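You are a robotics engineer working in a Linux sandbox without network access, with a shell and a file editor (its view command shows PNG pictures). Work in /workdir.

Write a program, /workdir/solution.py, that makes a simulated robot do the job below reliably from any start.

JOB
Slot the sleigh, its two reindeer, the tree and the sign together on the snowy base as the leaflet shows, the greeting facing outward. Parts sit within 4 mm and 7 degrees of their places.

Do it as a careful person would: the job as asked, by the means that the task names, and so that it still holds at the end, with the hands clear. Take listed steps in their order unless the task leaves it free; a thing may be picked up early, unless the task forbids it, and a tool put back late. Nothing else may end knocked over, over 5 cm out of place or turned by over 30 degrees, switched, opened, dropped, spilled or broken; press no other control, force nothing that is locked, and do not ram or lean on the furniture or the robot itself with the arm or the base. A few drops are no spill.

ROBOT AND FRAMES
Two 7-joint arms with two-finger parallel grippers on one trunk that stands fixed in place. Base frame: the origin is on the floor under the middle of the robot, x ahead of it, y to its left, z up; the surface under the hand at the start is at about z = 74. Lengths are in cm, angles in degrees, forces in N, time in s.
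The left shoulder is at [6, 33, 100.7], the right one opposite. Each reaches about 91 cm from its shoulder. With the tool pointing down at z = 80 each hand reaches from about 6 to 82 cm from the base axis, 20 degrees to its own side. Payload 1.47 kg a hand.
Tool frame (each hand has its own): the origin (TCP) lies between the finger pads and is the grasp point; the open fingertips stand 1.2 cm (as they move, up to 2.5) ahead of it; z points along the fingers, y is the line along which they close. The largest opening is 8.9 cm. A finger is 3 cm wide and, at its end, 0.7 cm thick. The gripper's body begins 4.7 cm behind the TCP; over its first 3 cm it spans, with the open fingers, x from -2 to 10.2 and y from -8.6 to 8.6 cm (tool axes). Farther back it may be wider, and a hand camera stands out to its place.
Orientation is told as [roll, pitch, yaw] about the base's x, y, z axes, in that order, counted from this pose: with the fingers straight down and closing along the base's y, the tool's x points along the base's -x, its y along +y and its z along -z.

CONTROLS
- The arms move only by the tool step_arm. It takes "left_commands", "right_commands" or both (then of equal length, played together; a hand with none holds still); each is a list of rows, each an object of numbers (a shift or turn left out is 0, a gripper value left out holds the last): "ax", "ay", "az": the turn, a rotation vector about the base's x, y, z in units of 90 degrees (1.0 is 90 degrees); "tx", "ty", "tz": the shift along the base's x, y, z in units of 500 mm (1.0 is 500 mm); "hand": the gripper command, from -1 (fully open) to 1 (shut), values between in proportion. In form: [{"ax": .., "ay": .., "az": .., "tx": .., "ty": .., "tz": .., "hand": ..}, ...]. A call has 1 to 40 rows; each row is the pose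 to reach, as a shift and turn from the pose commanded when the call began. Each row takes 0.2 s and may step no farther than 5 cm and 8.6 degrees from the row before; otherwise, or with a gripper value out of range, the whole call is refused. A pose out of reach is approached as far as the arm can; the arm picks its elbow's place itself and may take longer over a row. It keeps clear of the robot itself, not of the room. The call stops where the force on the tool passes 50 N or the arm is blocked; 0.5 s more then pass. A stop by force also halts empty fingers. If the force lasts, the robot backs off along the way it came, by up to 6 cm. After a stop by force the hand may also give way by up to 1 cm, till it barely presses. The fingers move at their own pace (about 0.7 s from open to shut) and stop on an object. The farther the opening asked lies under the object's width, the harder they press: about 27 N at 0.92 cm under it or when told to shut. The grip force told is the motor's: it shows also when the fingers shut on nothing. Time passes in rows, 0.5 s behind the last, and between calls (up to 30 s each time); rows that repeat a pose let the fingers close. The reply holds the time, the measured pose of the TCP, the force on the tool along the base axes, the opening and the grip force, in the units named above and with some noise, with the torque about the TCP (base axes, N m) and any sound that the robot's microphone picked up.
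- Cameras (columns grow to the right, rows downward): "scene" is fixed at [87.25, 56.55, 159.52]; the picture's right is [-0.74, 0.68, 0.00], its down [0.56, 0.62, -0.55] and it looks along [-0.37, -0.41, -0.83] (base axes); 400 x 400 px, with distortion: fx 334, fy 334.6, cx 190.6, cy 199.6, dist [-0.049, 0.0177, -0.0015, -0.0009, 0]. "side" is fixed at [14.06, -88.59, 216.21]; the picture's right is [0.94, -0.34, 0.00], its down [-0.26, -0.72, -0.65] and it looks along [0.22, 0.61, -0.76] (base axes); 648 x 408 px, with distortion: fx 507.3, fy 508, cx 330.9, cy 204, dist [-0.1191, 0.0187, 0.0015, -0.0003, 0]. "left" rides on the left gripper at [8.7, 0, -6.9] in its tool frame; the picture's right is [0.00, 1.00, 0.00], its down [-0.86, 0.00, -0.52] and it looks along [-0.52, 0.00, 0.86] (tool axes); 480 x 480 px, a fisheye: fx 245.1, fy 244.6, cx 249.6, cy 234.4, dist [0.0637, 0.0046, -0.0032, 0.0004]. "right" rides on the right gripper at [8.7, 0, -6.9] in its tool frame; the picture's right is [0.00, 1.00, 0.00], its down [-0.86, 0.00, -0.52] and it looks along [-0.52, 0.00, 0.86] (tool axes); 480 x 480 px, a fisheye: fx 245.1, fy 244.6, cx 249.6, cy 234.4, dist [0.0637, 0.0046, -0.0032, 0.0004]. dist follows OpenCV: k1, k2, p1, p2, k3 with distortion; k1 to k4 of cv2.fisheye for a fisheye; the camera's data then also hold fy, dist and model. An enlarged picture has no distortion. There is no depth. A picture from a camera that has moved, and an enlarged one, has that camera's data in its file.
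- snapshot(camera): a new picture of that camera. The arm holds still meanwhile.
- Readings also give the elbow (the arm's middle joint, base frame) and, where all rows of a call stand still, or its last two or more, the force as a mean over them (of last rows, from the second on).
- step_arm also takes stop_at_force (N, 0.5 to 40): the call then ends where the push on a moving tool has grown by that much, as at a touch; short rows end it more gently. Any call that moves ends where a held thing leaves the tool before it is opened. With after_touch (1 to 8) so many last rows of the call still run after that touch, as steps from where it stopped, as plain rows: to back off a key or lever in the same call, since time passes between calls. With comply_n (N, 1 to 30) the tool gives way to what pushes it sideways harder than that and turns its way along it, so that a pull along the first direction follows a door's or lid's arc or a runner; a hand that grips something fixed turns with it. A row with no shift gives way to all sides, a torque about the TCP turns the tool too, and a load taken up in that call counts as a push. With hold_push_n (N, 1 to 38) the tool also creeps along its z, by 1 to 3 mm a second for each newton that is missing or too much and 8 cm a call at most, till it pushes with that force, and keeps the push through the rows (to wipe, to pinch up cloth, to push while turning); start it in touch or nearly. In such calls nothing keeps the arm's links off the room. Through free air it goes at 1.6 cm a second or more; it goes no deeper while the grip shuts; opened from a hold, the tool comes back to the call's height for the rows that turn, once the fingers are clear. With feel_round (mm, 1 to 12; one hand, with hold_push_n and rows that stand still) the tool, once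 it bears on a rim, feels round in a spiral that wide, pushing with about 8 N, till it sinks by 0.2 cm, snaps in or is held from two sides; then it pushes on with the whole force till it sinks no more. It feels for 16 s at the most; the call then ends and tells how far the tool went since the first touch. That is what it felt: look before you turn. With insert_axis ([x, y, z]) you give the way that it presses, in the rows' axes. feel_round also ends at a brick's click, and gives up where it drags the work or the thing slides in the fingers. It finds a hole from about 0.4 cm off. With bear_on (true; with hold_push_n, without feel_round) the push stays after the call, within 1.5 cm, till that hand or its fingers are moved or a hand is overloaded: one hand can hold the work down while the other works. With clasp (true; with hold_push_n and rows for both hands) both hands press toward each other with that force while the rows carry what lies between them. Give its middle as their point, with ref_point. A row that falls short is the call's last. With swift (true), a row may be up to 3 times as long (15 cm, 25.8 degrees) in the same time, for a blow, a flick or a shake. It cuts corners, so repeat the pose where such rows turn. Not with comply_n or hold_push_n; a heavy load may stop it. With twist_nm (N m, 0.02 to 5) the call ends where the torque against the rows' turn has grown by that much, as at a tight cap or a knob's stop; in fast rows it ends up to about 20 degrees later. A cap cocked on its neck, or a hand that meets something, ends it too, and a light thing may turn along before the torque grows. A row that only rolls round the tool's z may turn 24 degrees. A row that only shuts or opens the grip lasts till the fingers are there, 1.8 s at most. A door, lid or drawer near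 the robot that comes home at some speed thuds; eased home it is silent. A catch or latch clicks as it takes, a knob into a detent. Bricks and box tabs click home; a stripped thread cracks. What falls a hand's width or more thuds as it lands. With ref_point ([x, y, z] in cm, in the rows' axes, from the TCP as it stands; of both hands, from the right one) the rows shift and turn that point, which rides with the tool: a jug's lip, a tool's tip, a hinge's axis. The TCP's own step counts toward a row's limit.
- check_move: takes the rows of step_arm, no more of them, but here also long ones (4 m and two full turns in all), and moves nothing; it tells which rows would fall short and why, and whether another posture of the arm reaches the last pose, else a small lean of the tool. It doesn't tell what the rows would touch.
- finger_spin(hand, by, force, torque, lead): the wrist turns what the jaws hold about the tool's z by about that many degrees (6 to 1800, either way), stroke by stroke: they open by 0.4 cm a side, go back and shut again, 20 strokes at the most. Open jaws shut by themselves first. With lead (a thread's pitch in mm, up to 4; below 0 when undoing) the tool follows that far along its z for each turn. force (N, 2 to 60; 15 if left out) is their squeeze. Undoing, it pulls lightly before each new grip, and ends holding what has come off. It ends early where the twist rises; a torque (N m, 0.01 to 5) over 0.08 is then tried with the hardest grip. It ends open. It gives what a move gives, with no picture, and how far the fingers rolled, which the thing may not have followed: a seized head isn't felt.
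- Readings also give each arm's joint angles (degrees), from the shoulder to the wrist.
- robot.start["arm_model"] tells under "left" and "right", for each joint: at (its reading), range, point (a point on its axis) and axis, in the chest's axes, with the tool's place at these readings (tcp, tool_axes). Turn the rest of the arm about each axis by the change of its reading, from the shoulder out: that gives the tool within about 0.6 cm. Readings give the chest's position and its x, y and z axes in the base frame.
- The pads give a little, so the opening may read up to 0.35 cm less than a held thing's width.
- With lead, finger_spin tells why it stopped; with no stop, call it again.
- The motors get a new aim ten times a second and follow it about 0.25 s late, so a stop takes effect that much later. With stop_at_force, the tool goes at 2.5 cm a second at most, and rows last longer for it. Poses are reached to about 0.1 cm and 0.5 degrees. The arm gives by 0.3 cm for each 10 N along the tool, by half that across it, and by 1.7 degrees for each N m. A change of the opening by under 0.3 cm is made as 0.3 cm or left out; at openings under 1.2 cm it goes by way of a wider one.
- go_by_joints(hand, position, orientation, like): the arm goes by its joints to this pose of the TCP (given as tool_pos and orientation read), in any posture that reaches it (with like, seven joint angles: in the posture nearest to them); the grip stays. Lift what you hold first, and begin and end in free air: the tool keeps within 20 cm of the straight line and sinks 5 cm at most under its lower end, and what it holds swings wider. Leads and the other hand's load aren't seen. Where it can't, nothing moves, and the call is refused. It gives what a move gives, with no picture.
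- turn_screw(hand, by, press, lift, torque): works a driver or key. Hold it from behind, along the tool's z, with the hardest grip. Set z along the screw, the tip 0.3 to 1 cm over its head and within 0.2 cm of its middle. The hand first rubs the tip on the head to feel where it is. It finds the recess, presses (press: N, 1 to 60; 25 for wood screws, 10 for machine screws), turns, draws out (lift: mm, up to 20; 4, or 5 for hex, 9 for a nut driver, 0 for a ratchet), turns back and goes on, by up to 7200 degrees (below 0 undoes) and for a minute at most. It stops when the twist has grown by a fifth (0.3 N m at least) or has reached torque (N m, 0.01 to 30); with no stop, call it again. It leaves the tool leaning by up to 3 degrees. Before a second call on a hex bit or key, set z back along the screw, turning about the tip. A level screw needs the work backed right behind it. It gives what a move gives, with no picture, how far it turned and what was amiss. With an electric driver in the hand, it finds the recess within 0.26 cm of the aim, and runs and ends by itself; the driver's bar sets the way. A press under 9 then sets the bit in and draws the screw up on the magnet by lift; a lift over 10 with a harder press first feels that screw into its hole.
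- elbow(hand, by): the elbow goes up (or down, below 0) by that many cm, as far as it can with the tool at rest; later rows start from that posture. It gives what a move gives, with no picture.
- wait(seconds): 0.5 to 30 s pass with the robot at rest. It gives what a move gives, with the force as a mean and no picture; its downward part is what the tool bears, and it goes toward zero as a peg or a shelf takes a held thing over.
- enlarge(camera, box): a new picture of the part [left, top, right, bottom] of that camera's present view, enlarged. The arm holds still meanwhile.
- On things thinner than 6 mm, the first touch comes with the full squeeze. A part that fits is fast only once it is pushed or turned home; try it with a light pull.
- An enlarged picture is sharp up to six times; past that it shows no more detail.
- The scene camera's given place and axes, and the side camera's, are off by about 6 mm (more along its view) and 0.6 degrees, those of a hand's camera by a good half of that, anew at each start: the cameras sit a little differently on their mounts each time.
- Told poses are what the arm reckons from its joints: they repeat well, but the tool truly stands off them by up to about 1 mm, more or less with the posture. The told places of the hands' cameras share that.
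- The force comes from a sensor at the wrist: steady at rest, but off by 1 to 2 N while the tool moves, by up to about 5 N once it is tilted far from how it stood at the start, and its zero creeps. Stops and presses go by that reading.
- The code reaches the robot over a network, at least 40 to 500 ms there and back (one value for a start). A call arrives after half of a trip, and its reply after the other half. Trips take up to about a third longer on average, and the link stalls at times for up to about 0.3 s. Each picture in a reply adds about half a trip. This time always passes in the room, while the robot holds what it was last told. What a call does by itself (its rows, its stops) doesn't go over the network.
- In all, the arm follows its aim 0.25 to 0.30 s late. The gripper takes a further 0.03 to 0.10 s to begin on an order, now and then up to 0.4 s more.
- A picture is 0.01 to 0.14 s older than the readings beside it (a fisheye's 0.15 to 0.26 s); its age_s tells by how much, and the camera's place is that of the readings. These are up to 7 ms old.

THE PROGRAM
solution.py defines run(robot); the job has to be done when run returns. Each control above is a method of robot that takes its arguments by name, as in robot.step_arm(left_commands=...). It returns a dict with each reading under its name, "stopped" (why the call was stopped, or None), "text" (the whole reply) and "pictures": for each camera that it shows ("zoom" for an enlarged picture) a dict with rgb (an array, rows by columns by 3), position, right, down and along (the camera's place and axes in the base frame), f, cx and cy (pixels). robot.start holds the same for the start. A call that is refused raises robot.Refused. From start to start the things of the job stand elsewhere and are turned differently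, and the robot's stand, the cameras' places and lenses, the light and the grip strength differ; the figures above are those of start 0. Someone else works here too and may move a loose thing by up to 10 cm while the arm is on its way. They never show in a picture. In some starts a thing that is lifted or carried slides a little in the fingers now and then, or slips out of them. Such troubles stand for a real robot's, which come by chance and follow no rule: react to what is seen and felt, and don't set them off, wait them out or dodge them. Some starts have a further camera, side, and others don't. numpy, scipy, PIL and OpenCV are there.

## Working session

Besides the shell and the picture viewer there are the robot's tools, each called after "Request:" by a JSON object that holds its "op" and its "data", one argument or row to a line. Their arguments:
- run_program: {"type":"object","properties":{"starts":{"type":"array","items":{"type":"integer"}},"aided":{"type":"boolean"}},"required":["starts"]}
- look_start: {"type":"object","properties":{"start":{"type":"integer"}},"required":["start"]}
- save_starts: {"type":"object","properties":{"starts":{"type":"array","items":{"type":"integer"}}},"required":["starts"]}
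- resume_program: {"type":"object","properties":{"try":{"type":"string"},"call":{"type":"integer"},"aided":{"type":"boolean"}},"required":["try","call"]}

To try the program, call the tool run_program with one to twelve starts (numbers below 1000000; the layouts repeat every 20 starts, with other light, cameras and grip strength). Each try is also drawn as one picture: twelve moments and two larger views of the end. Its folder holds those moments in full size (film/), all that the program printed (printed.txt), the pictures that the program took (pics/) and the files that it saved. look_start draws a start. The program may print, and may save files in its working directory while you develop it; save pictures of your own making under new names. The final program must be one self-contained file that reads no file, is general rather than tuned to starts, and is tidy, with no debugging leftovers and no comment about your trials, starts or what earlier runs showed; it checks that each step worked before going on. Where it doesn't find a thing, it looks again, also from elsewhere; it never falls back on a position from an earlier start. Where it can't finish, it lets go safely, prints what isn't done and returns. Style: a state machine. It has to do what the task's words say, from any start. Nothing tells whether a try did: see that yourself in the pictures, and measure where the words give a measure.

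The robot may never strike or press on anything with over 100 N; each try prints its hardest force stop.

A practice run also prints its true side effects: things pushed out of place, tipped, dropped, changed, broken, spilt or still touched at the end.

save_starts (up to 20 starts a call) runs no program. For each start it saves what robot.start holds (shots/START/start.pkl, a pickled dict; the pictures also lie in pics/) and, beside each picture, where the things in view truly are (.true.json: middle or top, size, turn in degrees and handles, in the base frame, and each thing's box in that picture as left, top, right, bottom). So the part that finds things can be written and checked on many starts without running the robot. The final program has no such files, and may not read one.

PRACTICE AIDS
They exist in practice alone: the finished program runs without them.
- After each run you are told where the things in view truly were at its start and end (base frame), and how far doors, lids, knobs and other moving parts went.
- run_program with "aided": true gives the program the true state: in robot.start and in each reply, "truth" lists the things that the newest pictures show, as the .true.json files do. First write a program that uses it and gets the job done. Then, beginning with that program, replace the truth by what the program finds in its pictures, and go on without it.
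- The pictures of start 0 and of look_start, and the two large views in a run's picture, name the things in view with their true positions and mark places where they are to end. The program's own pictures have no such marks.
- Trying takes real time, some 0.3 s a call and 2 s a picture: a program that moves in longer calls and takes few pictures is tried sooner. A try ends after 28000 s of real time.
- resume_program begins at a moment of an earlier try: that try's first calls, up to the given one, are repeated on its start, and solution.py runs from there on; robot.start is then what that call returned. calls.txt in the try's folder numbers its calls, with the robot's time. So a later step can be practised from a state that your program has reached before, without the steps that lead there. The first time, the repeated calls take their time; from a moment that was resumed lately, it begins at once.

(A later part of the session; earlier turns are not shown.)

Request:
{"op": "resume_program", "data": {
  "try": "031_start312",
  "call": 796
}}

```text
start 312: the program ran to its end; ended at 2092 s after 23 calls; force stops 1, the hardest at 50 N; side effects: sl seat is still touched; picture: runs/034_start312/film.png
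truly, at the start (base frame, cm): snowy base middle [61.0, 14.1, 74.8], turned 96.0 degrees; sleigh wall middle [66.0, 48.5, 80.5], turned -80.0 degrees; seat bearer middle [47.8, 50.5, 76.5], turned -80.0 degrees; sleigh wall middle [70.4, 49.3, 80.5], turned -80.0 degrees; seat bearer middle [49.6, 40.6, 76.5], turned -80.0 degrees; sleigh backrest middle [56.4, 52.0, 78.1], turned -80.0 degrees; sleigh dashboard middle [58.2, 42.2, 77.3], turned -80.0 degrees; sleigh seat middle [56.3, -18.6, 76.3], turned -93.0 degrees; short tree half middle [60.8, 52.8, 79.6], turned -80.0 degrees; tall tree half middle [62.6, 43.0, 80.3], turned -80.0 degrees; tree star middle [54.2, 39.6, 77.2], turned -80.0 degrees; greeting sign middle [52.3, 50.3, 76.8], turned -80.0 degrees; reindeer body middle [72.4, -15.7, 77.9], turned -93.0 degrees; reindeer leg piece middle [63.7, -11.9, 78.2], turned -93.0 degrees; reindeer leg piece middle [63.4, -18.9, 78.2], turned -93.0 degrees; antler piece middle [67.9, -16.1, 77.6], turned -93.0 degrees
truly, at the end (base frame, cm): snowy base middle [41.8, 11.1, 74.8], turned 109.0 degrees; sleigh wall middle [40.0, 8.4, 79.9], turned 109.0 degrees; seat bearer middle [43.2, 7.0, 78.9], turned -161.0 degrees; sleigh wall middle [44.8, 10.0, 79.9], turned 109.0 degrees; seat bearer middle [41.9, 10.7, 78.9], turned -161.0 degrees; sleigh backrest middle [44.1, 4.1, 82.1], turned 19.0 degrees; sleigh dashboard middle [41.0, 13.4, 80.6], turned -161.0 degrees; sleigh seat middle [61.3, 29.0, 74.1], turned -72.0 degrees; short tree half middle [45.2, -3.7, 79.0], turned -71.0 degrees; tall tree half middle [45.2, -3.7, 80.6], turned -161.0 degrees; tree star middle [45.3, -3.7, 85.3], turned -72.0 degrees; greeting sign middle [47.9, 10.8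, 76.2], turned 109.0 degrees; reindeer body middle [40.4, 24.6, 81.1], turned 109.0 degrees; reindeer leg piece middle [41.2, 22.2, 77.6], turned 19.0 degrees; reindeer leg piece middle [40.2, 25.2, 77.6], turned 18.0 degrees; antler piece middle [39.6, 26.9, 84.3], turned 19.0 degrees
12 [0.0, 0.0, 0.0, 0.0, 0.0, 0.0, 0.08, 0.25, 0.41, 0.57, 0.74, 0.79] [0.0, 0.0, 0.0, 0.0, 0.0, 0.0, 0.13, 0.4, 0.66, 0.92, 1.19, 1.27] [0.0, 0.0, 0.0, 0.0, 0.0, 0.0, 0.0, 0.0, 0.0, 0.0, 0.0, 0.0]
still 2069.7 [57.84, 23.51, 76.7] [-0.9, 0.3, 8.5] [0.08, 0.02, -0.01] [0.1, 0.1, -91.7] 
still 2070.9 [57.83, 23.51, 76.71] [1.2, -0.4, 5.3] [-0.03, -0.03, 0.0] [0.2, 0.1, -91.7] 
still 2072.2 [57.83, 23.51, 76.71] [1.0, -0.6, 5.5] [0.0, -0.06, 0.01] [0.2, 0.1, -91.7] 
still 2073.5 [57.83, 23.51, 76.7] [0.4, -0.4, 7.7] [0.03, 0.02, 0.0] [0.2, 0.1, -91.7] 
wait 2074.6 [57.83, 23.51, 76.7] [0.0, -0.3, 7.6] [0.0, -0.05, 0.01] [0.2, 0.1, -91.7] 
plain move 2075.9 [58.08, 23.88, 76.7] [-0.9, -1.3, 8.6] [0.07, 0.05, -0.02] [0.0, 0.0, -91.8] 
plain move 2077.1 [58.04, 23.89, 76.72] [0.1, -0.7, 0.6] [0.1, 0.02, -0.02] [-0.3, 0.1, -91.7] stopped in row 3 (left hand): the force on the tool passed its limit at 50 N (the readings are from after the stop); the commanded pose is now the measured one
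plain move 2078.3 [58.45, 24.46, 76.74] [0.0, -0.2, 1.3] [0.02, 0.03, -0.01] [-0.2, 0.1, -91.7] 
push move 2079.6 [58.8, 24.78, 76.75] [-1.5, -1.1, 4.8] [0.06, 0.04, -0.01] [0.0, -0.1, -91.8] 
push move 2080.9 [59.05, 25.31, 76.69] [-1.6, -2.2, 6.3] [0.02, 0.05, -0.01] [0.0, -0.1, -91.9] 
push move 2082.2 [59.44, 25.83, 76.71] [-1.7, -2.3, 6.6] [0.04, 0.04, -0.02] [0.0, -0.1, -91.9] 
push move stop 2083.4 [59.72, 26.32, 76.73] [-1.5, -2.0, 6.9] [0.0, 0.08, -0.02] [0.0, -0.2, -91.9] 
push move stop 2084.7 [60.05, 26.83, 76.73] [-1.2, -1.8, 5.4] [-0.03, 0.01, -0.01] [0.0, -0.1, -91.9] 
push move stop 2086.0 [60.34, 27.42, 76.72] [-1.2, -1.2, 5.0] [-0.02, 0.05, -0.01] [0.0, -0.1, -91.8] 
long 2089.1 [61.41, 29.15, 76.73] [-1.3, -1.9, 5.6] [0.0, 0.03, -0.02] [-0.1, -0.1, -91.9] 
long 2092.1 [62.43, 30.82, 76.72] [-2.2, -2.0, 6.6] [-0.06, 0.04, -0.02] [0.0, -0.1, -91.9]
```

```bash
cd /workdir; for f in src/*.py; do awk -v f=$f 'length>120{print f":"FNR": "$0}' $f; done
```

```text
src/b_vision.py:118:         depth, colour, owner = (a.reshape(4, len(ahead), *a.shape[1:]) for a in view.cast(probes.reshape(-1, 2), bodies))
src/b_vision.py:380:             strength = np.maximum(strength, 4 * chroma[..., 1]) + 28 * view.glare * (view.image[..., 2] - .012).clip(0, .045)
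src/b_vision.py:397:     """Groups of points over the table where the rays to blobs in two views meet; dense ones near the spot come first."""
src/b_vision.py:423:         self.face, self.halo = (apply(plate.frame, chance.choice(points[chosen], 120)) for chosen in (inside, close & ~inside))
src/b_vision.py:432:             face, halo = np.split(silhouette.shows(points + (np.sign(facing)[:, None] * normals * PLY / 2)[:, None]), 2, 1)
src/b_vision.py:437:         """The share of the part, so turned and with its middle there, that would lie within these bodies or the table."""
src/b_vision.py:457:     turns = (turns * Rotation.from_rotvec(tips) * Rotation.from_rotvec(chance.uniform(-np.pi, np.pi, (tries, 1)) * [0, 0, 1]))
src/b_vision.py:464:         noise = chance.normal(size=(len(best), 24, 6)) * scale * [.45, .45, .45, .2, .2, .2] * (np.arange(24) > 0)[:, None]
src/b_vision.py:476:         if scores[k] > max(scores.max() / 2, 0) and all(rim.query(apply(inv(P) @ T, part.rim))[0].max() > .45 for P in poses):
src/c_arm.py:43:         rows += [pose(start[:3, 3] + a * shift, a * turn) @ pose(-start[:3, 3]) @ start for a in np.arange(1, count) / count]
src/c_arm.py:125:         excesses = [np.maximum(abs(self.roll_at(T)) - 125, 0) ** 2 / 200, 25 * (self.forearm(T)[2] - .85), .3 * (1.5 - slack),
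src/c_arm.py:191:             return self.leaned(tool_at(start[:3, 3] + share * shift, yaw + share * spin, tilt + share * (end_tilt - tilt)))
src/d_plan.py:32:             yield radius * min(len(touching) / 80, 1) ** .5 - .1 * abs(middle[0]) - .05 * abs(x), len(touching) / whole, tip
src/d_plan.py:45:     """Where pads hold a plate by its edges without turning it: merit, width, pose, and whether both edges are straight."""
src/d_plan.py:86:                      for merit, _, tip in pinches(solid, itertools.product(np.arange(-2.4, 2.5, .3), heights, [angle]))])
src/d_plan.py:130:             and clearance(T, width + .2, points) > 0 and min(headroom(rig, T, opening), headroom(rig, T, width)) >= lowest)
src/d_plan.py:144:     """A cost for picking the part up in each of these grasps: infinite where the arm cannot, high where it has missed."""
src/d_plan.py:334:         if (clearance(hand, 0, others) < .3 or headroom(rig, hand, 0) < .1 or moved[:, 0].max() > max(rig.far, part.far_end)
src/e_find.py:45:         match = fit([view], group if near_to is None else [slab], group, slider(slab, (0, 1, 5)), (1, 1, 3), (.8, .8, 3))
src/e_find.py:127:         cost = (watcher.strain(T) + max(4 - watcher.slack(T), 0) + (askew / 50) ** 4 + max(21 - gap, 0) / 3 + 20 * crossed
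src/e_find.py:198:     """1 if the dark line of letters is on what is taken for the sign's front, -1 if on its back, 0 if the view does not tell."""
src/f_job.py:298:             self.plan = self.plan._replace(goal=min(part.goals, key=lambda goal: abs(rig.base.pose @ goal - part.pose).sum()))
src/f_job.py:498:         for spot in spots + sorted((slab.pose[:3, 3] for slab in rig.slabs), key=lambda spot: np.linalg.norm(spot - last)):
src/f_job.py:599:         off = [part for part in rig.parts if part not in self.todo + self.failed and not sits_right(rig, part, views, True)]
```

```bash
cd /workdir; cat src/b_vision.py
```

```text
# ------------------------------------------------------------------ pictures

FEATURES = np.array([[1 / 3, 1 / 3, 1 / 3], [1.6, -1.6, 0], [0, 1.6, -1.6]], np.float32)
PALETTE = np.array(list(COLOURS.values())) @ FEATURES.T


class Lens:
    """Maps between rays in a camera's frame and pixels, for a pinhole or a fisheye."""

    def __init__(self, picture):
        self.focal = np.array([picture['f'], picture.get('fy', picture['f'])])
        self.centre = np.array([picture['cx'], picture['cy']])
        self.angles = None
        if picture.get('model') == 'fisheye':
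            self.angles = np.linspace(0, 1.6, 400)
            self.radii = self.angles * np.polyval(list(picture['dist'])[::-1] + [1], self.angles ** 2)

    def pixels(self, q):
        if self.angles is None:
            return self.centre + self.focal * q[..., :2] / np.maximum(q[..., 2:], .1)
        angle = np.arctan2(np.hypot(q[..., 0], q[..., 1]), q[..., 2])
        return self.centre + self.focal * unit(q[..., :2]) * np.interp(angle, self.angles, self.radii)[..., None]

    def rays(self, pixels):
        plane = (pixels - self.centre) / self.focal
        if self.angles is None:
            return unit(np.c_[plane, np.ones(len(plane))])
        angle = np.interp(np.linalg.norm(plane, axis=1), self.radii, self.angles)
        return np.c_[unit(plane) * np.sin(angle)[:, None], np.cos(angle)]


class View:
    """A picture of a hand's camera, as white-balanced brightness and two colour differences."""

    def __init__(self, picture, arm, tool, hands):
        self.arm, self.hands, self.lens = arm, hands, Lens(picture)
        left, _, right = np.linalg.svd(np.c_[picture['right'], picture['down'], picture['along']])
        self.told = np.eye(4)
        self.told[:3, :3] = left @ right
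        self.told[:3, 3] = tool[:3, 3] + left @ right @ CAMERA_MOUNT[:3, :3].T @ CAMERA_MOUNT[:3, 3]
        rgb = cv2.GaussianBlur(picture['rgb'].astype(np.float32) / 255, (0, 0), .8)
        some = rgb[::4, ::4].reshape(-1, 3)
        grey = some[(np.ptp(some, axis=1) < .25 * some.max(1)) & (some.min(1) > .15) & (some.max(1) < .97)]
        if len(grey) > 300:
            tint = np.median(grey / grey.mean(1, keepdims=True), 0)
            rgb = rgb / tint
        self.glare = cv2.GaussianBlur((picture['rgb'][..., 0] > 248).astype(np.float32), (0, 0), 1.2).clip(0, .5)
        gain = .7 / np.clip(np.percentile(some.mean(1), 85), .4, 1)
        self.image = (gain * rgb) @ FEATURES.T

    @property
    def camera(self):
        return self.told @ self.arm.mount_error

    def pixels(self, points):
        return self.lens.pixels(apply(inv(self.camera), points))

    def contains(self, pixels, margin=5):
        size = np.array(self.image.shape[1::-1])
        inside = ((pixels > margin) & (pixels < size - 1 - margin)).all(-1)
        if self.lens.angles is not None:
            inside &= np.linalg.norm(pixels - size / 2, axis=-1) < .56 * size[0]
        return inside

    def sample(self, pixels):
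        grid = pixels.astype(np.float32)
        return cv2.remap(self.image, grid[..., 0], grid[..., 1], cv2.INTER_LINEAR, borderMode=cv2.BORDER_REPLICATE)

    def cast(self, pixels, bodies):
        """What each pixel ought to show: its distance, its colour and the index of its body."""
        camera = self.camera
        rays = camera[:3, :3] @ self.lens.rays(pixels).T
        depth = np.full(len(pixels), 1e3)
        colour, owner = np.tile(PALETTE[SHADE['table']], (len(pixels), 1)), np.full(len(pixels), -1)
        for k, body in enumerate(bodies):
            face, side = body.lighting
            for solid in body.solids:
                M = inv(body.pose @ solid.frame)
                origin, ways = apply(M, camera[:3, 3]), M[:3, :3] @ rays + 1e-12
                a, b = (solid.lo - origin)[:, None] / ways, (solid.hi - origin)[:, None] / ways
                fronts = np.minimum(a, b)
                enter, leave = fronts.max(0), np.maximum(a, b).min(0)
                hit = np.flatnonzero((enter < leave) & (enter > 0) & (enter < depth))
                where, on_face = enter[hit], fronts[2, hit] == enter[hit]
                if solid.mask is not None and len(hit):
                    steps = np.linspace(where + 1e-4, leave[hit] - 1e-4, 16).T
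                    inside = solid.covers(origin[:2] + steps[..., None] * ways.T[hit, None, :2])
                    first = inside.argmax(1)
                    where = steps[np.arange(len(hit)), first]
                    keep = inside.any(1) & (where < depth[hit])
                    hit, where, on_face = hit[keep], where[keep], (on_face & (first == 0))[keep]
                depth[hit], owner[hit] = where, k
                colour[hit] = np.where(on_face[:, None], face * PALETTE[solid.face], side * PALETTE[solid.side])
        return depth, colour, owner


class Edges:
    """The rim points of some bodies that a view ought to show, and the colour step at each."""

    def __init__(self, view, targets, scene):
        self.view, self.targets = view, targets
        shapes = [body.solids for body in targets]
        bodies = list(targets) + [body for body in scene + view.hands if not any(body.solids is s for s in shapes)]
        self.owner = np.concatenate([np.full(len(body.rim), k) for k, body in enumerate(targets)])
        self.local = np.vstack([body.rim for body in targets])
        points = self.points()
        tangents = np.vstack([body.tangents @ body.pose[:3, :3].T for body in targets])
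        self.pixels = view.pixels(points)
        along = view.pixels(points + .01 * tangents) - self.pixels
        self.normals = unit(along)[:, ::-1] * [1, -1]
        distance = np.linalg.norm(points - view.camera[:3, 3], axis=1)
        end_on = np.linalg.norm(along, axis=1) * distance < .002 * view.lens.focal[0]
        ahead = view.contains(self.pixels) & ~end_on & (apply(inv(view.camera), points)[:, 2] > 1)
        ahead = np.flatnonzero(ahead)[::1 + ahead.sum() // 2500]
        self.keep(ahead)
        distance = distance[ahead]
        probes = self.pixels + np.array([-2.5, -.8, .8, 2.5])[:, None, None] * self.normals
        depth, colour, owner = (a.reshape(4, len(ahead), *a.shape[1:]) for a in view.cast(probes.reshape(-1, 2), bodies))
        gap = depth[1:3] - distance
        own = ((owner[1:3] == self.owner) & (abs(gap) < .8)).any(0) & (gap.max(0) > -.12) & (gap.min(0) > -.8)
        sharp, wide = colour[2] - colour[1], (colour[2] + colour[3] - colour[0] - colour[1]) / 2
        self.steps = unit(wide)
        self.keep(own & (np.linalg.norm(wide, axis=1) > .15) & ((unit(sharp) * self.steps).sum(1) > .6))

    def __len__(self):
        return len(self.owner)

    def keep(self, chosen):
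        for name in ('owner', 'local', 'pixels', 'normals', 'steps'):
            if hasattr(self, name):
                setattr(self, name, getattr(self, name)[chosen])

    def points(self):
        poses = np.array([body.pose for body in self.targets])[self.owner]
        return np.einsum('nij,nj->ni', poses[:, :3, :3], self.local) + poses[:, :3, 3]

    def shifts(self):
        """How far, in pixels, each point now lies across its edge from where it was traced."""
        return ((self.view.pixels(self.points()) - self.pixels) * self.normals).sum(1)

    def responses(self, reach):
        """How well the picture shows each point's colour step, from -reach to reach pixels across."""
        across = np.arange(-reach - 1, reach + 2)[None, :, None]
        line = self.view.sample(self.pixels[:, None] + across * self.normals[:, None])
        step = line[:, 2:] - line[:, :-2]
        along = np.einsum('nsk,nk->ns', step, self.steps)
        aside = np.sqrt(np.maximum((step ** 2).sum(2) - along ** 2, 0))
        return along - .25 * aside

    def measure(self, reach):
        """The offset of each point's edge in the picture, and whether there is one."""
        response = self.responses(reach + 1)
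        before, mid, after = response[:, :-2], response[:, 1:-1], response[:, 2:]
        offsets = np.arange(-reach, reach + 1)
        merit = np.where((mid >= before) & (mid > after), mid, 0) / (1 + (offsets / reach) ** 2)
        rows, best = np.arange(len(self)), merit.argmax(1)
        a, b, c = before[rows, best], mid[rows, best], after[rows, best]
        found = merit[rows, best] > .018
        return offsets[best] + np.where(found, (a - c) / np.minimum(2 * (a - 2 * b + c), -1e-6), 0), found


class Match:
    """How a fit came out: its parameters, their uncertainty, and the share of edges that agree.

    support tells for each parameter that share among the edges which depend on it.
    """

    def __init__(self, x, spread, traces, place):
        self.x, self.spread = x, spread
        self.good, self.owners, self.support = np.zeros(0, bool), [], np.zeros(len(x))
        if traces:
            offsets, found = measure_all(traces, 3)
            self.good = found & (abs(offsets) < 1.5)
            self.owners = [edges.targets[k] for edges in traces for k in edges.owner]
            weights = shift_slopes(traces, place, x) ** 2
            self.support = self.good @ weights / (weights.sum(0) + 1e-9)

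    def hits(self, body):
        return self.good if body is None else self.good[[owner is body for owner in self.owners]]

    def count(self, body=None):
        return len(self.hits(body))

    def share(self, body=None):
        return self.hits(body).sum() / max(self.count(body), 1)


def measure_all(traces, reach):
    return [np.concatenate(column) for column in zip(*(edges.measure(reach) for edges in traces))]


def trace(views, targets, scene):
    return [edges for edges in (Edges(view, targets, scene) for view in views) if len(edges)]


def shift_slopes(traces, place, x):
    """Pixels by which each traced point moves across its edge, per unit of each parameter."""
    slopes = []
    for nudge in np.eye(len(x)):
        place(x + .01 * nudge)
        slopes.append(np.concatenate([edges.shifts() for edges in traces]) * 100)
    place(x)
    return np.array(slopes).T


def vote(traces, place, x, spans):
    """The parameters, within these spans of x, at which the most edges agree with the pictures."""
    free = np.flatnonzero(spans)
    slopes, spans = shift_slopes(traces, place, x).T[free], np.array(spans, float)[free]
    extent = np.percentile(abs(slopes), 90, axis=1) * spans
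    pitch = max(2., (np.prod(2 * extent + 2) / 6000) ** (1 / len(free)))
    reach = int(min(extent.sum() + 2, 120))
    response = np.vstack([edges.responses(reach) for edges in traces]).clip(0)
    response = cv2.dilate(response / (response + .05), np.ones((1, 2 * int(pitch / 2) + 1)))
    weights = (slopes ** 2 / ((slopes ** 2).sum(1, keepdims=True) + 1e-9)).sum(0)
    some = np.searchsorted(np.cumsum(weights), (np.arange(600) + .5) / 600 * weights.sum())
    axes = [np.linspace(-span, span, 2 * int(np.ceil(size / pitch)) + 1) for span, size in zip(spans, extent)]
    grid = np.array(list(itertools.product(*axes)))
    columns = np.rint(grid @ slopes[:, some] + reach).astype(int).clip(0, 2 * reach)
    score = response[some, columns].mean(1) - .02 * ((grid / spans) ** 2).mean(1)
    best = x.copy()
    best[free] += grid[score.argmax()]
    return best, int(pitch) + 3


def fit(views, targets, scene, place, priors, spans=None, reach=4):
    """Moves the model by place(x) until the targets' edges lie on those of the views.

    priors are the parameters' expected sizes; spans, where given, are searched through first.
    """
    x, priors = np.zeros(len(priors)), np.array(priors, float)
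    spread = priors
    place(x)
    traces = trace(views, targets, scene)
    if traces and spans is not None:
        x, reach = vote(traces, place, x, spans)
        place(x)
        traces = trace(views, targets, scene)
    for window in (reach, 3, 2):
        if not traces:
            break
        offsets, found = measure_all(traces, window)
        slopes, offsets = shift_slopes(traces, place, x)[found], offsets[found]
        step, errors, noise = 0, np.zeros(len(offsets)), .25 * window
        for _ in range(8):
            weights = .25 / (noise ** 2 + errors ** 2)
            normal = slopes.T * weights @ slopes + np.diag(priors ** -2)
            step = np.linalg.solve(normal, slopes.T @ (weights * offsets) - x / priors ** 2)
            errors = slopes @ step - offsets
        x, spread = x + step, np.sqrt(np.diag(np.linalg.inv(normal)))
        place(x)
        traces = trace(views, targets, scene)
    return Match(x, spread, traces, place)


def slider(body, axes, about=(0, 0, 0), frame=None):
    """A place function for fit: shifts (0 to 2) and turns (3 to 5) the body, about one of its points.

    The axes are the body's own, or those of the given pose.
    """
    start, pivot = body.local.copy(), pose(about)
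    if frame is not None:
        pivot[:3, :3] = body.pose[:3, :3].T @ frame[:3, :3]

    def place(x):
        six = np.zeros(6)
        six[list(axes)] = x
        body.local = start @ pivot @ twist(six) @ inv(pivot)
    return place


class TableMap:
    """The views put together as a map of one height, to search through for flat shapes."""

    CELL = 0.25

    def __init__(self, views, z, xs=(20, 90), ys=(-70, 75)):
        self.corner, self.z = np.array([xs[0], ys[0]]), z
        x, y = np.meshgrid(np.arange(*xs, self.CELL), np.arange(*ys, self.CELL))
        self.points = points = np.dstack([x, y, np.full(x.shape, z)])
        self.layers = []
        for view in views:
            pixels = view.pixels(points)
            coarse = pixels[::3, ::3]
            hidden = view.cast(coarse.reshape(-1, 2), view.hands)[2].reshape(coarse.shape[:2]) >= 0
            hidden = cv2.resize(hidden.astype(np.uint8), x.shape[::-1], interpolation=cv2.INTER_NEAREST)
            seen = cv2.erode((view.contains(pixels) & (hidden == 0)).astype(np.uint8), np.ones((9, 9)))
            weight = seen / np.linalg.norm(points - view.camera[:3, 3], axis=2) ** 6
            self.layers.append((view.sample(pixels), weight.astype(np.float32)))

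    def blend(self, cue):
        total = sum(weight for _, weight in self.layers) + 1e-30
        return sum(cue(image) * (weight / total) for image, weight in self.layers).astype(np.float32)

    def search(self, cues, stamps, yaws, count, near_to=None):
        """The best poses for a stamp; stamps(yaw) gives for each cue its points and their weights."""
        maps = [self.blend(cue) for cue in cues]
        scores = []
        for yaw in yaws:
            score = 0
            for layer, (points, weights) in zip(maps, stamps(yaw)):
                cells = np.rint(points[:, :2] / self.CELL).astype(int)
                half = abs(cells).max()
                kernel = np.zeros((2 * half + 1,) * 2, np.float32)
                np.add.at(kernel, (cells[:, 1] + half, cells[:, 0] + half), weights)
                score = score + cv2.filter2D(layer, -1, kernel, borderType=cv2.BORDER_CONSTANT)
            scores.append(score)
        scores, found = np.array(scores), []
        if near_to is not None:
            scores[:, np.linalg.norm(self.points[..., :2] - near_to[:2, 3], axis=2) > 14] = -1e9
        for _ in range(count):
            k, row, column = np.unravel_index(scores.argmax(), scores.shape)
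            found.append(flat(*(self.corner + self.CELL * np.array([column, row])), self.z, yaws[k]))
            scores[abs(wrap(yaws - yaws[k])) < 20, max(row - 12, 0):row + 13, max(column - 12, 0):column + 13] = -1e9
        return found


def slope_cue(axis):
    def cue(image):
        light = cv2.GaussianBlur(np.log(image[..., 0].clip(0) + .05), (0, 0), 1.3)
        slopes = np.gradient(light)[::-1]
        return slopes[axis] / (np.hypot(*slopes) + .02)
    return cue


def slot_cue(image):
    closed = cv2.morphologyEx(image[..., 0], cv2.MORPH_CLOSE, np.ones((5, 5)))
    dark = np.clip((closed - image[..., 0]) / (closed + .05) * 4 - .15, 0, 1)
    return cv2.GaussianBlur(cv2.dilate(dark, np.ones((3, 3))), (0, 0), 1)


def slab_candidates(table, body, count, near_to=None):
    """Likely poses of the base (light, with slots) or of a rack (dark), anywhere or near a pose."""
    length, width, _ = body.size
    outline = Solid([oblong(0, 0, length, width)], 0, 1, 'rack', 'rack', spacing=.3)
    outward = outline.tangents[:, [1, 0, 2]] * [1, -1, 0]
    is_base = body.name == 'base'
    polarity = (-1 if is_base else 1) / len(outward)
    slots = np.vstack([np.linspace(s[0], s[2], 4) for s in SLOTS])
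    plain = np.array(list(itertools.product(np.arange(-17.5, 18), np.arange(-5.5, 6))))
    marks = np.c_[np.vstack([slots, plain]), np.zeros(len(slots) + len(plain))]
    weights = np.r_[np.full(len(slots), 1 / len(slots)), np.full(len(plain), -1.5 / len(plain))]

    def stamps(yaw):
        T = flat(0, 0, 0, yaw)
        rim, normals = apply(T, outline.rim), apply(T, outward) * polarity
        return [(rim, normals[:, 0]), (rim, normals[:, 1]), (apply(T, marks), weights)]

    cues = [slope_cue(0), slope_cue(1)] + [slot_cue] * is_base
    if near_to is not None:
        return table.search(cues, stamps, yaw_of(near_to) + np.arange(-45, 46, 3.), count, near_to)
    found = table.search(cues, stamps, np.arange(-180, 180 if is_base else 0, 3.), count)
    return found if is_base else [T @ flat(0, 0, 0, yaw) for T in found for yaw in (0, 180)]


def table_edge(table):
    """The x of the table's near edge, where the floor's dark gives way to its light, or None."""
    light, seen = table.blend(lambda image: image[..., 0]), table.blend(lambda image: image[..., 0] * 0 + 1) > .5
    rises = np.where(seen[:, 4:] & seen[:, :-4], light[:, 4:] - light[:, :-4], 0)
    counts = (rises > .2).sum(0)
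    return table.corner[0] + (counts.argmax() + 3) * table.CELL if counts.max() > 60 else None


class Silhouette:
    """Where a view shows wood of a part's colour that no known thing accounts for: 1 there, -1 on other things."""

    def __init__(self, view, part, scene):
        self.view, self.eye = view, view.camera[:3, 3]
        size = view.image.shape[1::-1]
        bodies = [body for body in scene if body is not part] + view.hands
        pixels = np.dstack(np.meshgrid(*(np.arange(.5, n, 2) for n in size)))
        depth, owner = (a.reshape(pixels.shape[:2]) for a in view.cast(pixels.reshape(-1, 2), bodies)[::2])
        self.depth = cv2.resize(depth.astype(np.float32), size, interpolation=cv2.INTER_NEAREST)
        taken = np.isin(owner, [k for k, body in enumerate(bodies) if isinstance(body, Part) or body in view.hands])
        taken = cv2.dilate(cv2.resize(taken.astype(np.uint8), size), np.ones((5, 5))) > 0
        wanted = PALETTE[part.plate.face]
        chroma, way = view.image[..., 1:] / (view.image[..., :1] + .04), unit(wanted[1:])
        strength = (chroma @ way - .5 * abs(chroma @ [way[1], -way[0]])) * wanted[0] / np.linalg.norm(wanted[1:])
        if part.plate.face == SHADE['tan']:
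            strength = np.maximum(strength, 4 * chroma[..., 1]) + 28 * view.glare * (view.image[..., 2] - .012).clip(0, .045)
        evidence = np.clip((strength - .38) * 6, -1, 1)
        self.evidence = np.where(taken, np.minimum(evidence, 0), evidence).astype(np.float32)
        count, _, stats, middles = cv2.connectedComponentsWithStats((self.evidence > .2).astype(np.uint8))
        largest = 1.5 * np.linalg.norm(part.plate.hi - part.plate.lo) * view.lens.focal[0] / (self.eye[2] - 80)
        blobs = [k for k in range(1, count) if stats[k, 4] > 25 and stats[k, 2:4].max() < largest]
        blobs = sorted(blobs, key=lambda k: -stats[k, 4])[:16]
        self.rays = view.lens.rays(middles[blobs].reshape(-1, 2)) @ view.camera[:3, :3].T

    def shows(self, points):
        """The evidence at these points, which is 0 where they are hidden."""
        pixels = self.view.pixels(points).astype(np.float32)
        evidence, depth = (cv2.remap(layer, pixels, None, cv2.INTER_LINEAR) for layer in (self.evidence, self.depth))
        return np.where(depth > np.linalg.norm(points - self.eye, axis=-1) - .5, evidence, 0)


def crossings(silhouettes, spot, radius):
    """Groups of points over the table where the rays to blobs in two views meet; dense ones near the spot come first."""
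    points = []
    for one, two in itertools.combinations(silhouettes, 2):
        for a, b in itertools.product(one.rays, two.rays):
            s, t = np.linalg.lstsq(np.c_[a, -b], two.eye - one.eye, rcond=None)[0]
            p, q = one.eye + s * a, two.eye + t * b
            if np.linalg.norm(p - q) < 1.5 and TABLE_Z - 1 < p[2] < TABLE_Z + 14:
                points.append((p + q) / 2)
    points = np.array(points)
    while len(points):
        gaps = np.linalg.norm(points[:, None] - points, axis=2)
        merits = np.minimum((gaps < 1.5).sum(1), 6) - np.linalg.norm(points - spot, axis=1) / 6
        group = gaps[merits.argmax()] < radius
        yield points[group]
        points = points[~group]


class Stencil:
    """Points on a part's face and just beside it, to try poses against silhouettes."""

    def __init__(self, part):
        plate = part.plate
        points = plate.grid(.1, .5)
        inside = plate.covers(points[:, :2])
        close = np.any([plate.covers(points[:, :2] + step) for step in oblong(0, 0, .7, .7)], 0)
        chance = np.random.default_rng(0)
        self.face, self.halo = (apply(plate.frame, chance.choice(points[chosen], 120)) for chosen in (inside, close & ~inside))
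        self.middle, self.normal = self.face.mean(0), part.normal

    def score(self, silhouettes, turns, middles, every=1):
        """How well the part, so turned and with its middle there, fills the silhouettes and no more."""
        points = np.vstack([self.face[::every], self.halo[::every]]) - self.middle
        points, normals, total = np.einsum('nij,pj->npi', turns, points) + middles[:, None], turns @ self.normal, 0
        for silhouette in silhouettes:
            facing = (unit(silhouette.eye - middles) * normals).sum(1)
            face, halo = np.split(silhouette.shows(points + (np.sign(facing)[:, None] * normals * PLY / 2)[:, None]), 2, 1)
            total = total + abs(facing) * (face.mean(1) - halo.clip(0).mean(1))
        return total

    def intrusion(self, bodies, turns, middles, every=1):
        """The share of the part, so turned and with its middle there, that would lie within these bodies or the table."""
        points = (np.einsum('nij,pj->npi', turns, self.face[::every] - self.middle) + middles[:, None]).reshape(-1, 3)
        within = np.any([points[:, 2] < TABLE_Z] + [body.contains(points) for body in bodies], 0)
        return within.reshape(len(turns), -1).mean(1)


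def unlike_best(turns, middles, scores):
    """The indices of these poses from the best down, but for those that are much like a better one."""
    order = np.argsort(-scores)
    cells = np.rint(np.c_[turns.reshape(-1, 9) / .4, middles / .8][order])
    return order[np.sort(np.unique(cells, axis=0, return_index=True)[1])]


def likely_poses(part, silhouettes, scene, centres):
    """The poses, well apart and about these centres, at which the part best fills the silhouettes and has room."""
    stencil, chance, tries = Stencil(part), np.random.default_rng(1), 16000
    bodies = [body for body in scene if body is not part and len(near(apply(body.pose, body.rim), centres.mean(0), 12))]
    tips = chance.normal(size=(tries, 3)) * [1, 1, 0] * chance.choice([.1, .4, 1], (tries, 1))
    tips += np.pi * chance.integers(2, size=(tries, 1)) * [1, 0, 0]
    turns = Rotation.from_rotvec(chance.uniform(-np.pi, np.pi, (tries, 1)) * [0, 0, 1])
    turns = (turns * Rotation.from_rotvec(tips) * Rotation.from_rotvec(chance.uniform(-np.pi, np.pi, (tries, 1)) * [0, 0, 1]))
    turns = turns.as_matrix() @ part.plate.frame[:3, :3].T
    offsets = (chance.choice(stencil.face, tries) - stencil.middle) * chance.choice([0, 0, .3, .7], (tries, 1))
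    middles = chance.choice(centres, tries) + np.einsum('nij,nj->ni', turns, offsets)
    scores = stencil.score(silhouettes, turns, middles, 3) - stencil.intrusion(bodies, turns, middles, 3)
    for kept, scale in zip((400, 300, 300, 200, 200, 150, 120, 120, 100, 100), np.geomspace(1, .12, 10)):
        best = unlike_best(turns, middles, scores)[:kept]
        noise = chance.normal(size=(len(best), 24, 6)) * scale * [.45, .45, .45, .2, .2, .2] * (np.arange(24) > 0)[:, None]
        turns = Rotation.from_rotvec(noise[..., 3:].reshape(-1, 3)).as_matrix() @ np.repeat(turns[best], 24, 0)
        middles = (middles[best, None] + noise[..., :3]).reshape(-1, 3)
        every = 1 if kept < 150 else 2
        scores = stencil.score(silhouettes, turns, middles, every)
        scores -= min(1 / scale, 4) * stencil.intrusion(bodies, turns, middles, every)
        winners = scores.reshape(-1, 24).argmax(1) + 24 * np.arange(len(best))
        turns, middles, scores = turns[winners], middles[winners], scores[winners]
    poses, rim = [], cKDTree(part.rim)
    for k in np.argsort(-scores):
        T = pose(middles[k] - turns[k] @ stencil.middle)
        T[:3, :3] = turns[k]
        if scores[k] > max(scores.max() / 2, 0) and all(rim.query(apply(inv(P) @ T, part.rim))[0].max() > .45 for P in poses):
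            poses.append(T)
    return poses
```

```bash
cd /workdir; cat src/c_arm.py; sed -n 1,40p src/a_model.py
```

```text
# ------------------------------------------------------------------ the arms

FULL_OPENING, PLATE_OPENING = 8.88, 1.3
SHOULDER = np.array([6, 33, 0])
WRIST_BACK, WRIST_OFFSET, ARM_LENGTH = 24.7, 7.6, 64.8
PARKING = (34, 50, 101, -90)
EASY_POSTURE = [0, 0, 0, 110, 0, 75, 60]


class Trouble(Exception):
    """A step did not work."""


class Dropped(Trouble):
    """The part has left the fingers."""


def tool_at(position, yaw, tilt=(0, 0)):
    """The tool pointing down at this yaw, then tilted about the x and y of the base frame."""
    return pose(position, (*tilt, 0)) @ flat(0, 0, 0, yaw) @ DOWN


def tilt_of(T):
    return angle_between(T[..., :3, 2], -UP)


def yaw_and_tilt(T):
    tilt = unit(np.cross(-UP, T[:3, 2])) * tilt_of(T)
    return yaw_of(pose(turn=-tilt) @ T @ DOWN), tilt[:2]


def difference(T, start):
    """The shift and the turn, along the base axes, that lead from start to T."""
    return T[:3, 3] - start[:3, 3], turn_of(T @ inv(start))


def bridged(start, poses):
    """The poses, with more between them wherever a step is too long for one row."""
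    rows = []
    for T in poses:
        shift, turn = difference(T, start)
        count = int(max(np.linalg.norm(shift) / 4.9, np.linalg.norm(turn) / 8.5)) + 1
        rows += [pose(start[:3, 3] + a * shift, a * turn) @ pose(-start[:3, 3]) @ start for a in np.arange(1, count) / count]
        rows.append(T)
        start = T
    return rows


def gap_to_line(points, a, b):
    """How near, seen from above, these points come to the line from a to b."""
    points, way = np.atleast_2d(points)[:, :2] - a[:2], b[:2] - a[:2]
    along = np.clip(points @ way / (way @ way + 1e-9), 0, 1)
    return np.linalg.norm(points - along[:, None] * way, axis=1).min()


class Arm:
    """One arm with its gripper and camera. A held part has the arm as its parent."""

    def __init__(self, rig, side):
        self.rig, self.side = rig, side
        self.sign = 1 if side == 'left' else -1
        self.shoulder = SHOULDER * [1, self.sign, 1] + rig.robot.start['chest position']
        self.lens = Lens(rig.robot.start['pictures'][side])
        self.mount_error = np.eye(4)
        self.held, self.held_width = None, 0.
        self.read(rig.robot.start)
        self.aim = self.pose

    def read(self, reply):
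        readings = {key[len(self.side) + 1:]: value for key, value in reply.items() if key.startswith(self.side)}
        if 'tool_pos' not in readings:
            return
        self.width, self.joints = readings['width'], np.array(readings['joint angles'])
        turn = Rotation.from_euler('xyz', readings['orientation'], degrees=True).as_rotvec(degrees=True)
        self.body = Body('hand', hand_solids(self.rounded_width), 2)
        self.body.local = pose(readings['tool_pos'], turn) @ DOWN

    @property
    def pose(self):
        return self.body.pose

    @property
    def rounded_width(self):
        return round(float(np.clip(self.width, 0, FULL_OPENING)), 1)

    @property
    def other(self):
        return self.rig.arms['right' if self.side == 'left' else 'left']

    @property
    def is_wound(self):
        """Whether the empty arm has got into a posture with joints near their ends."""
        return self.held is None and (abs(self.joints[[0, 1, 2, 4]]) > [115, 90, 115, 115]).any()

    def on_own_side(self, x, y, z, yaw):
        """A pose given for the left arm, mirrored for the right one."""
        return tool_at((x, self.sign * y, z), self.sign * yaw)

    # -- what it can reach; T may be a stack of poses

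    def span(self, T):
        """The line from the shoulder to the wrist."""
        return T[..., :3, 3] - WRIST_BACK * T[..., :3, 2] - self.shoulder

    def slack(self, T):
        """By how much the arm is longer than this pose needs."""
        along, across = (self.span(T) * T[..., :3, 2]).sum(-1), np.cross(self.span(T), T[..., :3, 2])
        return ARM_LENGTH - np.hypot(along, np.linalg.norm(across, axis=-1) - WRIST_OFFSET)

    def forearm(self, T):
        """About how the forearm points, along the tool's axes, with the elbow up."""
        span = self.span(T)
        bend = np.sqrt(np.maximum(ARM_LENGTH ** 2 - (span ** 2).sum(-1, keepdims=True), 1))
        way = unit(span - bend * unit(np.cross(np.cross(span, UP), span)))
        return np.einsum('...i,...ij->j...', way, T[..., :3, :3])

    def roll_at(self, T):
        """About where the last joint stands at this pose; its range ends short of half a turn."""
        x, y, _ = self.forearm(T)
        return wrap(180 - self.sign * np.degrees(np.arctan2(y, -x)))

    def strain(self, T):
        """A cost for a last joint near its ends, a straight wrist, and an arm that is stretched, folded or drawn in."""
        span, slack = self.span(T), self.slack(T)
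        excesses = [np.maximum(abs(self.roll_at(T)) - 125, 0) ** 2 / 200, 25 * (self.forearm(T)[2] - .85), .3 * (1.5 - slack),
                    .4 * (slack - 41), .5 * (20 - np.hypot(span[..., 0], span[..., 1])), .6 * (4 - span[..., 0])]
        return np.maximum(excesses, 0).sum(0)

    def leaned(self, T, slack=1.):
        """The pose with the wrist leaned toward the shoulder as far as it takes to reach it with this slack."""
        axis = unit(np.cross(T[:3, 3] - self.shoulder, UP))
        out = T.copy()
        for angle in np.arange(.5, 45, .5):
            if self.slack(out) >= slack:
                break
            out[:3, :3] = pose(turn=axis * angle)[:3, :3] @ T[:3, :3]
        return out

    def hang(self, poses):
        """How far, at most, the hand and its load hang below the TCP at these poses."""
        points = np.vstack([hand_points(self.rounded_width), hand_points(PLATE_OPENING)])
        if self.held is not None:
            points = np.vstack([points, apply(self.held.local, self.held.rim)])
        return -(points @ np.array(poses)[:, 2, :3].T).min()

    def clear_height(self, T):
        """The height of the TCP at which the hand and its load pass over everything on the way to T."""
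        top = max(self.rig.obstacles(self.held)[:, 2].max(), TABLE_Z + 11)
        return top + self.hang([self.pose] + self.line(self.pose, T, self.joints[6])) + 2

    # -- moving

    def step(self, rows, end=None, **options):
        """Plays the rows, which lead to the given end. Returns why they stopped early, or None.

        Rows count from the commanded pose, which is kept as aim; readings only nudge that.
        """
        stopped = self.rig.call('step_arm', **{self.side + '_commands': rows}, **options)['stopped']
        if stopped or 'hold_push_n' in options:
            self.aim = self.pose
        elif end is not None:
            shift, turn = difference(self.pose, end)
            gain = .12 if np.linalg.norm(shift) < .4 and np.linalg.norm(turn) < 2 else 1
            self.aim = pose(end[:3, 3] + gain * shift, gain * turn) @ pose(-end[:3, 3]) @ end
        self.rig.check_loads()
        return stopped

    def follow(self, poses, opening=None, **options):
        """Goes through the poses, one to a row. Returns why it stopped early, or None."""
        while poses:
            poses, rows = bridged(self.aim, poses), []
            for T in poses[:40]:
                shift, turn = difference(T, self.aim)
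                if np.linalg.norm(turn) > 160:
                    break
                rows.append(dict(zip(('tx', 'ty', 'tz', 'ax', 'ay', 'az'), map(float, np.r_[shift / 50, turn / 90]))))
            if opening is not None:
                rows[0]['hand'] = float(1 - 2 * opening / FULL_OPENING)
            stopped = self.step(rows, poses[len(rows) - 1], **options)
            if stopped:
                return stopped
            poses = poses[len(rows):]
        return None

    def line(self, start, end, roll=None, pace=4.0):
        """Rows along the straight line; from this roll they turn the way that keeps the last joint in range."""
        (yaw, tilt), (end_yaw, end_tilt) = yaw_and_tilt(start), yaw_and_tilt(end)
        shift, spin = end[:3, 3] - start[:3, 3], wrap(end_yaw - yaw)

        def at(share):
            return self.leaned(tool_at(start[:3, 3] + share * shift, yaw + share * spin, tilt + share * (end_tilt - tilt)))

        if roll is not None:
            rolls = self.roll_at(np.array([at(share) for share in np.linspace(0, 1, 16)]))
            spin -= 360 * self.sign * round((roll + wrap(np.diff(np.r_[roll, rolls])).sum()) / 360)
        count = int(max(np.linalg.norm(shift) * 8 / pace, abs(spin), np.linalg.norm(end_tilt - tilt), 1))
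        fine = [at(share) for share in np.arange(1, count + 1) / count]
        sizes = [max(np.linalg.norm(d) / pace, np.linalg.norm(w) / 7) for d, w in map(difference, fine, [start] + fine)]
        done = np.cumsum(sizes)
        rows = int(np.ceil(done[-1] * 1.15 + 1))
        marks = done[-1] * (np.arange(1, rows) - .5) / max(rows - 1, 1)
        return [fine[k] for k in np.searchsorted(done, marks)] + [fine[-1]]

    @staticmethod
    def must(stopped):
        if stopped:
            raise Trouble(stopped)

    def move(self, T, pace=3.0, **options):
        """A short straight move. Returns why it stopped early, or None."""
        return self.follow(self.line(self.pose, T, pace=pace), **options)

    def go(self, poses, opening=None):
        """Follows the poses, slowly and feeling its way if they may come near a leaflet."""
        wary = self.rig.overhang(np.array(poses)).max() > 0
        return self.follow(poses, opening, **({'stop_at_force': 10} if wary else {}))

    def travel(self, T, opening=None):
        """Goes up to a height that clears everything, across, and down to T."""
        if self.is_wound:
            self.unwind()
        self.other.make_way(self.pose[:3, 3], T[:3, 3])
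        self.fly(T, opening)

    def fly(self, T, opening=None):
        start, clear = self.pose, self.clear_height(T)
        up, over, poses = start, at_height(T, max(T[2, 3], clear)), []
        if clear > start[2, 3] + .3:
            up = at_height(start, clear)
            poses = self.line(start, up, pace=3)
            if opening is not None:
                self.must(self.go(poses))
                poses = []
        poses += self.line(up, over, self.joints[6])
        if over[2, 3] > T[2, 3] + .3:
            poses += self.line(over, T, pace=3)
        self.must(self.go(poses + poses[-1:], opening))
        shift, turn = difference(poses[-1], self.pose)
        if np.linalg.norm(shift) > 1.5 or np.linalg.norm(turn) > 4:
            raise Trouble('the ' + self.side + ' arm did not get there')

    def park(self):
        parking = self.on_own_side(*PARKING)
        if self.is_wound:
            self.unwind()
        elif np.linalg.norm(self.pose[:3, 3] - parking[:3, 3]) > 3:
            self.fly(parking)

    def make_way(self, start, end):
        """Parks the arm if the other hand would come near it on this line."""
        hand = apply(self.pose, [[0, 0, 0], [0, 0, -WRIST_BACK]])
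        if self.held is None and gap_to_line(hand, start, end) < min(20, gap_to_line(hand, start, start) - 1):
            self.park()

    def unwind(self):
        """Parks the arm in a posture that leaves all its joints room to turn."""
        parking = self.on_own_side(*PARKING)
        height = max(self.clear_height(parking) + 6, parking[2, 3])
        if self.pose[2, 3] < height - 3:
            self.move(at_height(self.pose, height))
        orientation = Rotation.from_matrix((parking @ DOWN)[:3, :3]).as_euler('xyz', degrees=True)
        try:
            self.rig.call('go_by_joints', hand=self.side, position=at_height(parking, height)[:3, 3].tolist(),
                          orientation=orientation.tolist(), like=EASY_POSTURE)
            self.aim = self.pose
        except Trouble:
            self.fly(parking)

    def grip(self, opening):
        self.step([{'hand': float(1 - 2 * opening / FULL_OPENING)}])

    def take(self, part, grasp):
        """Notes that the pads hold the part, which they have drawn into line with this grasp."""
        error = inv(self.pose) @ part.pose @ grasp
        if isinstance(part.parent, Arm):
            part.parent.held = None
        part.attach(self, pose(error[:3, 3] * [1, 0, 1], turn_of(error) * [0, 1, 0]) @ inv(grasp))
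        self.held, self.held_width, part.shelved = part, self.width, False

    # -- looking

    def view(self, picture):
        return View(picture, self, self.pose, [arm.body for arm in self.rig.arms.values()])

    def snapshot(self):
        return self.view(self.rig.call('snapshot', camera=self.side)['pictures'][self.side])

    def look(self, point, size=290):
        """An enlarged picture of so many of the fisheye's pixels round this point."""
        pixel = self.lens.pixels(apply(inv(self.pose @ CAMERA_MOUNT @ self.mount_error), point))
        middle = np.clip(pixel, size / 2, 480 - size / 2)
        box = [int(value) for value in np.r_[middle - size / 2, middle + size / 2]]
        return self.view(self.rig.call('enlarge', camera=self.side, box=box)['pictures']['zoom'])


class Rig:
    """The robot, its two arms, and the things that it knows of."""

    def __init__(self, robot):
        self.robot = robot
        self.arms = {side: Arm(self, side) for side in ('left', 'right')}
        self.base = make_base()
        self.racks = {side: make_rack(side) for side in self.arms}
        self.slabs = [self.base, *self.racks.values()]
        self.edge, self.far = 30.0, 75.0
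        self.parts = []
        for kind, side, home, goal, mates in LEAFLET:
            self.parts.append(Part(kind, self.racks[side], home, goal, [self.parts[k] for k in mates]))

    def call(self, control, **arguments):
        try:
            reply = getattr(self.robot, control)(**arguments)
        except self.robot.Refused as refusal:
            raise Trouble(str(refusal)) from refusal
        for arm in self.arms.values():
            arm.read(reply)
        return reply

    def check_loads(self):
        for arm in self.arms.values():
            if arm.held is not None and arm.width < max(arm.held_width / 2, arm.held_width - .7):
                part, arm.held = arm.held, None
                part.lose()
                raise Dropped('the ' + part.name + ' slipped out')

    def group(self, slab):
        """The base or a rack with the parts that stand or lie on it."""
        return [slab] + [part for part in self.parts if part.parent is slab]

    @property
    def scene(self):
        """All bodies whose places are known."""
        return [body for body in self.slabs + self.parts
                if body.local is not None and (not isinstance(body.parent, Body) or body.parent.local is not None)]

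    def obstacles(self, *but):
        """Points all over the parts."""
        parts = [body for body in self.scene if isinstance(body, Part) and body not in but]
        return np.vstack([apply(part.pose, part.surface) for part in parts] + [[0, 0, TABLE_Z]])

    def ground(self, points, margin=0.):
        """The height of the table, the base or a rack under each point."""
        return np.max([slab.heights(points, margin) for slab in self.slabs], 0)

    def overhang(self, T, free=0):
        """How far the hand, at these poses, reaches into the space behind the work, where leaflets lean back.

        That space begins at the base's far end, or farther off where the table is known to be free.
        """
        x, _, z = np.moveaxis(T[..., :3, :3] @ HOUSING.T + T[..., :3, 3:], -2, 0)
        return np.maximum((x - .53 * (z - TABLE_Z)).max(-1) - max(self.far, free), 0)
"""Slots the laser-cut sleigh scene together on its snowy base.

Lengths are in cm, angles in degrees and forces in N. A pose is a 4 x 4 matrix.
"""
import collections
import functools
import itertools

import cv2
import numpy as np
from scipy.optimize import least_squares, linprog
from scipy.spatial import cKDTree
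from scipy.spatial.transform import Rotation

# ------------------------------------------------------------------ poses


def pose(position=(0, 0, 0), turn=(0, 0, 0)):
    """The pose with this position and this rotation vector."""
    T = np.eye(4)
    T[:3, :3] = cv2.Rodrigues(np.radians(np.array(turn, float)))[0]
    T[:3, 3] = position
    return T


def flat(x, y, z=0, yaw=0):
    return pose((x, y, z), (0, 0, yaw))


def twist(six):
    return pose(six[:3], six[3:])


def inv(T):
    out = np.eye(4)
    out[:3, :3] = T[:3, :3].T
    out[:3, 3] = -T[:3, :3].T @ T[:3, 3]
    return out
```

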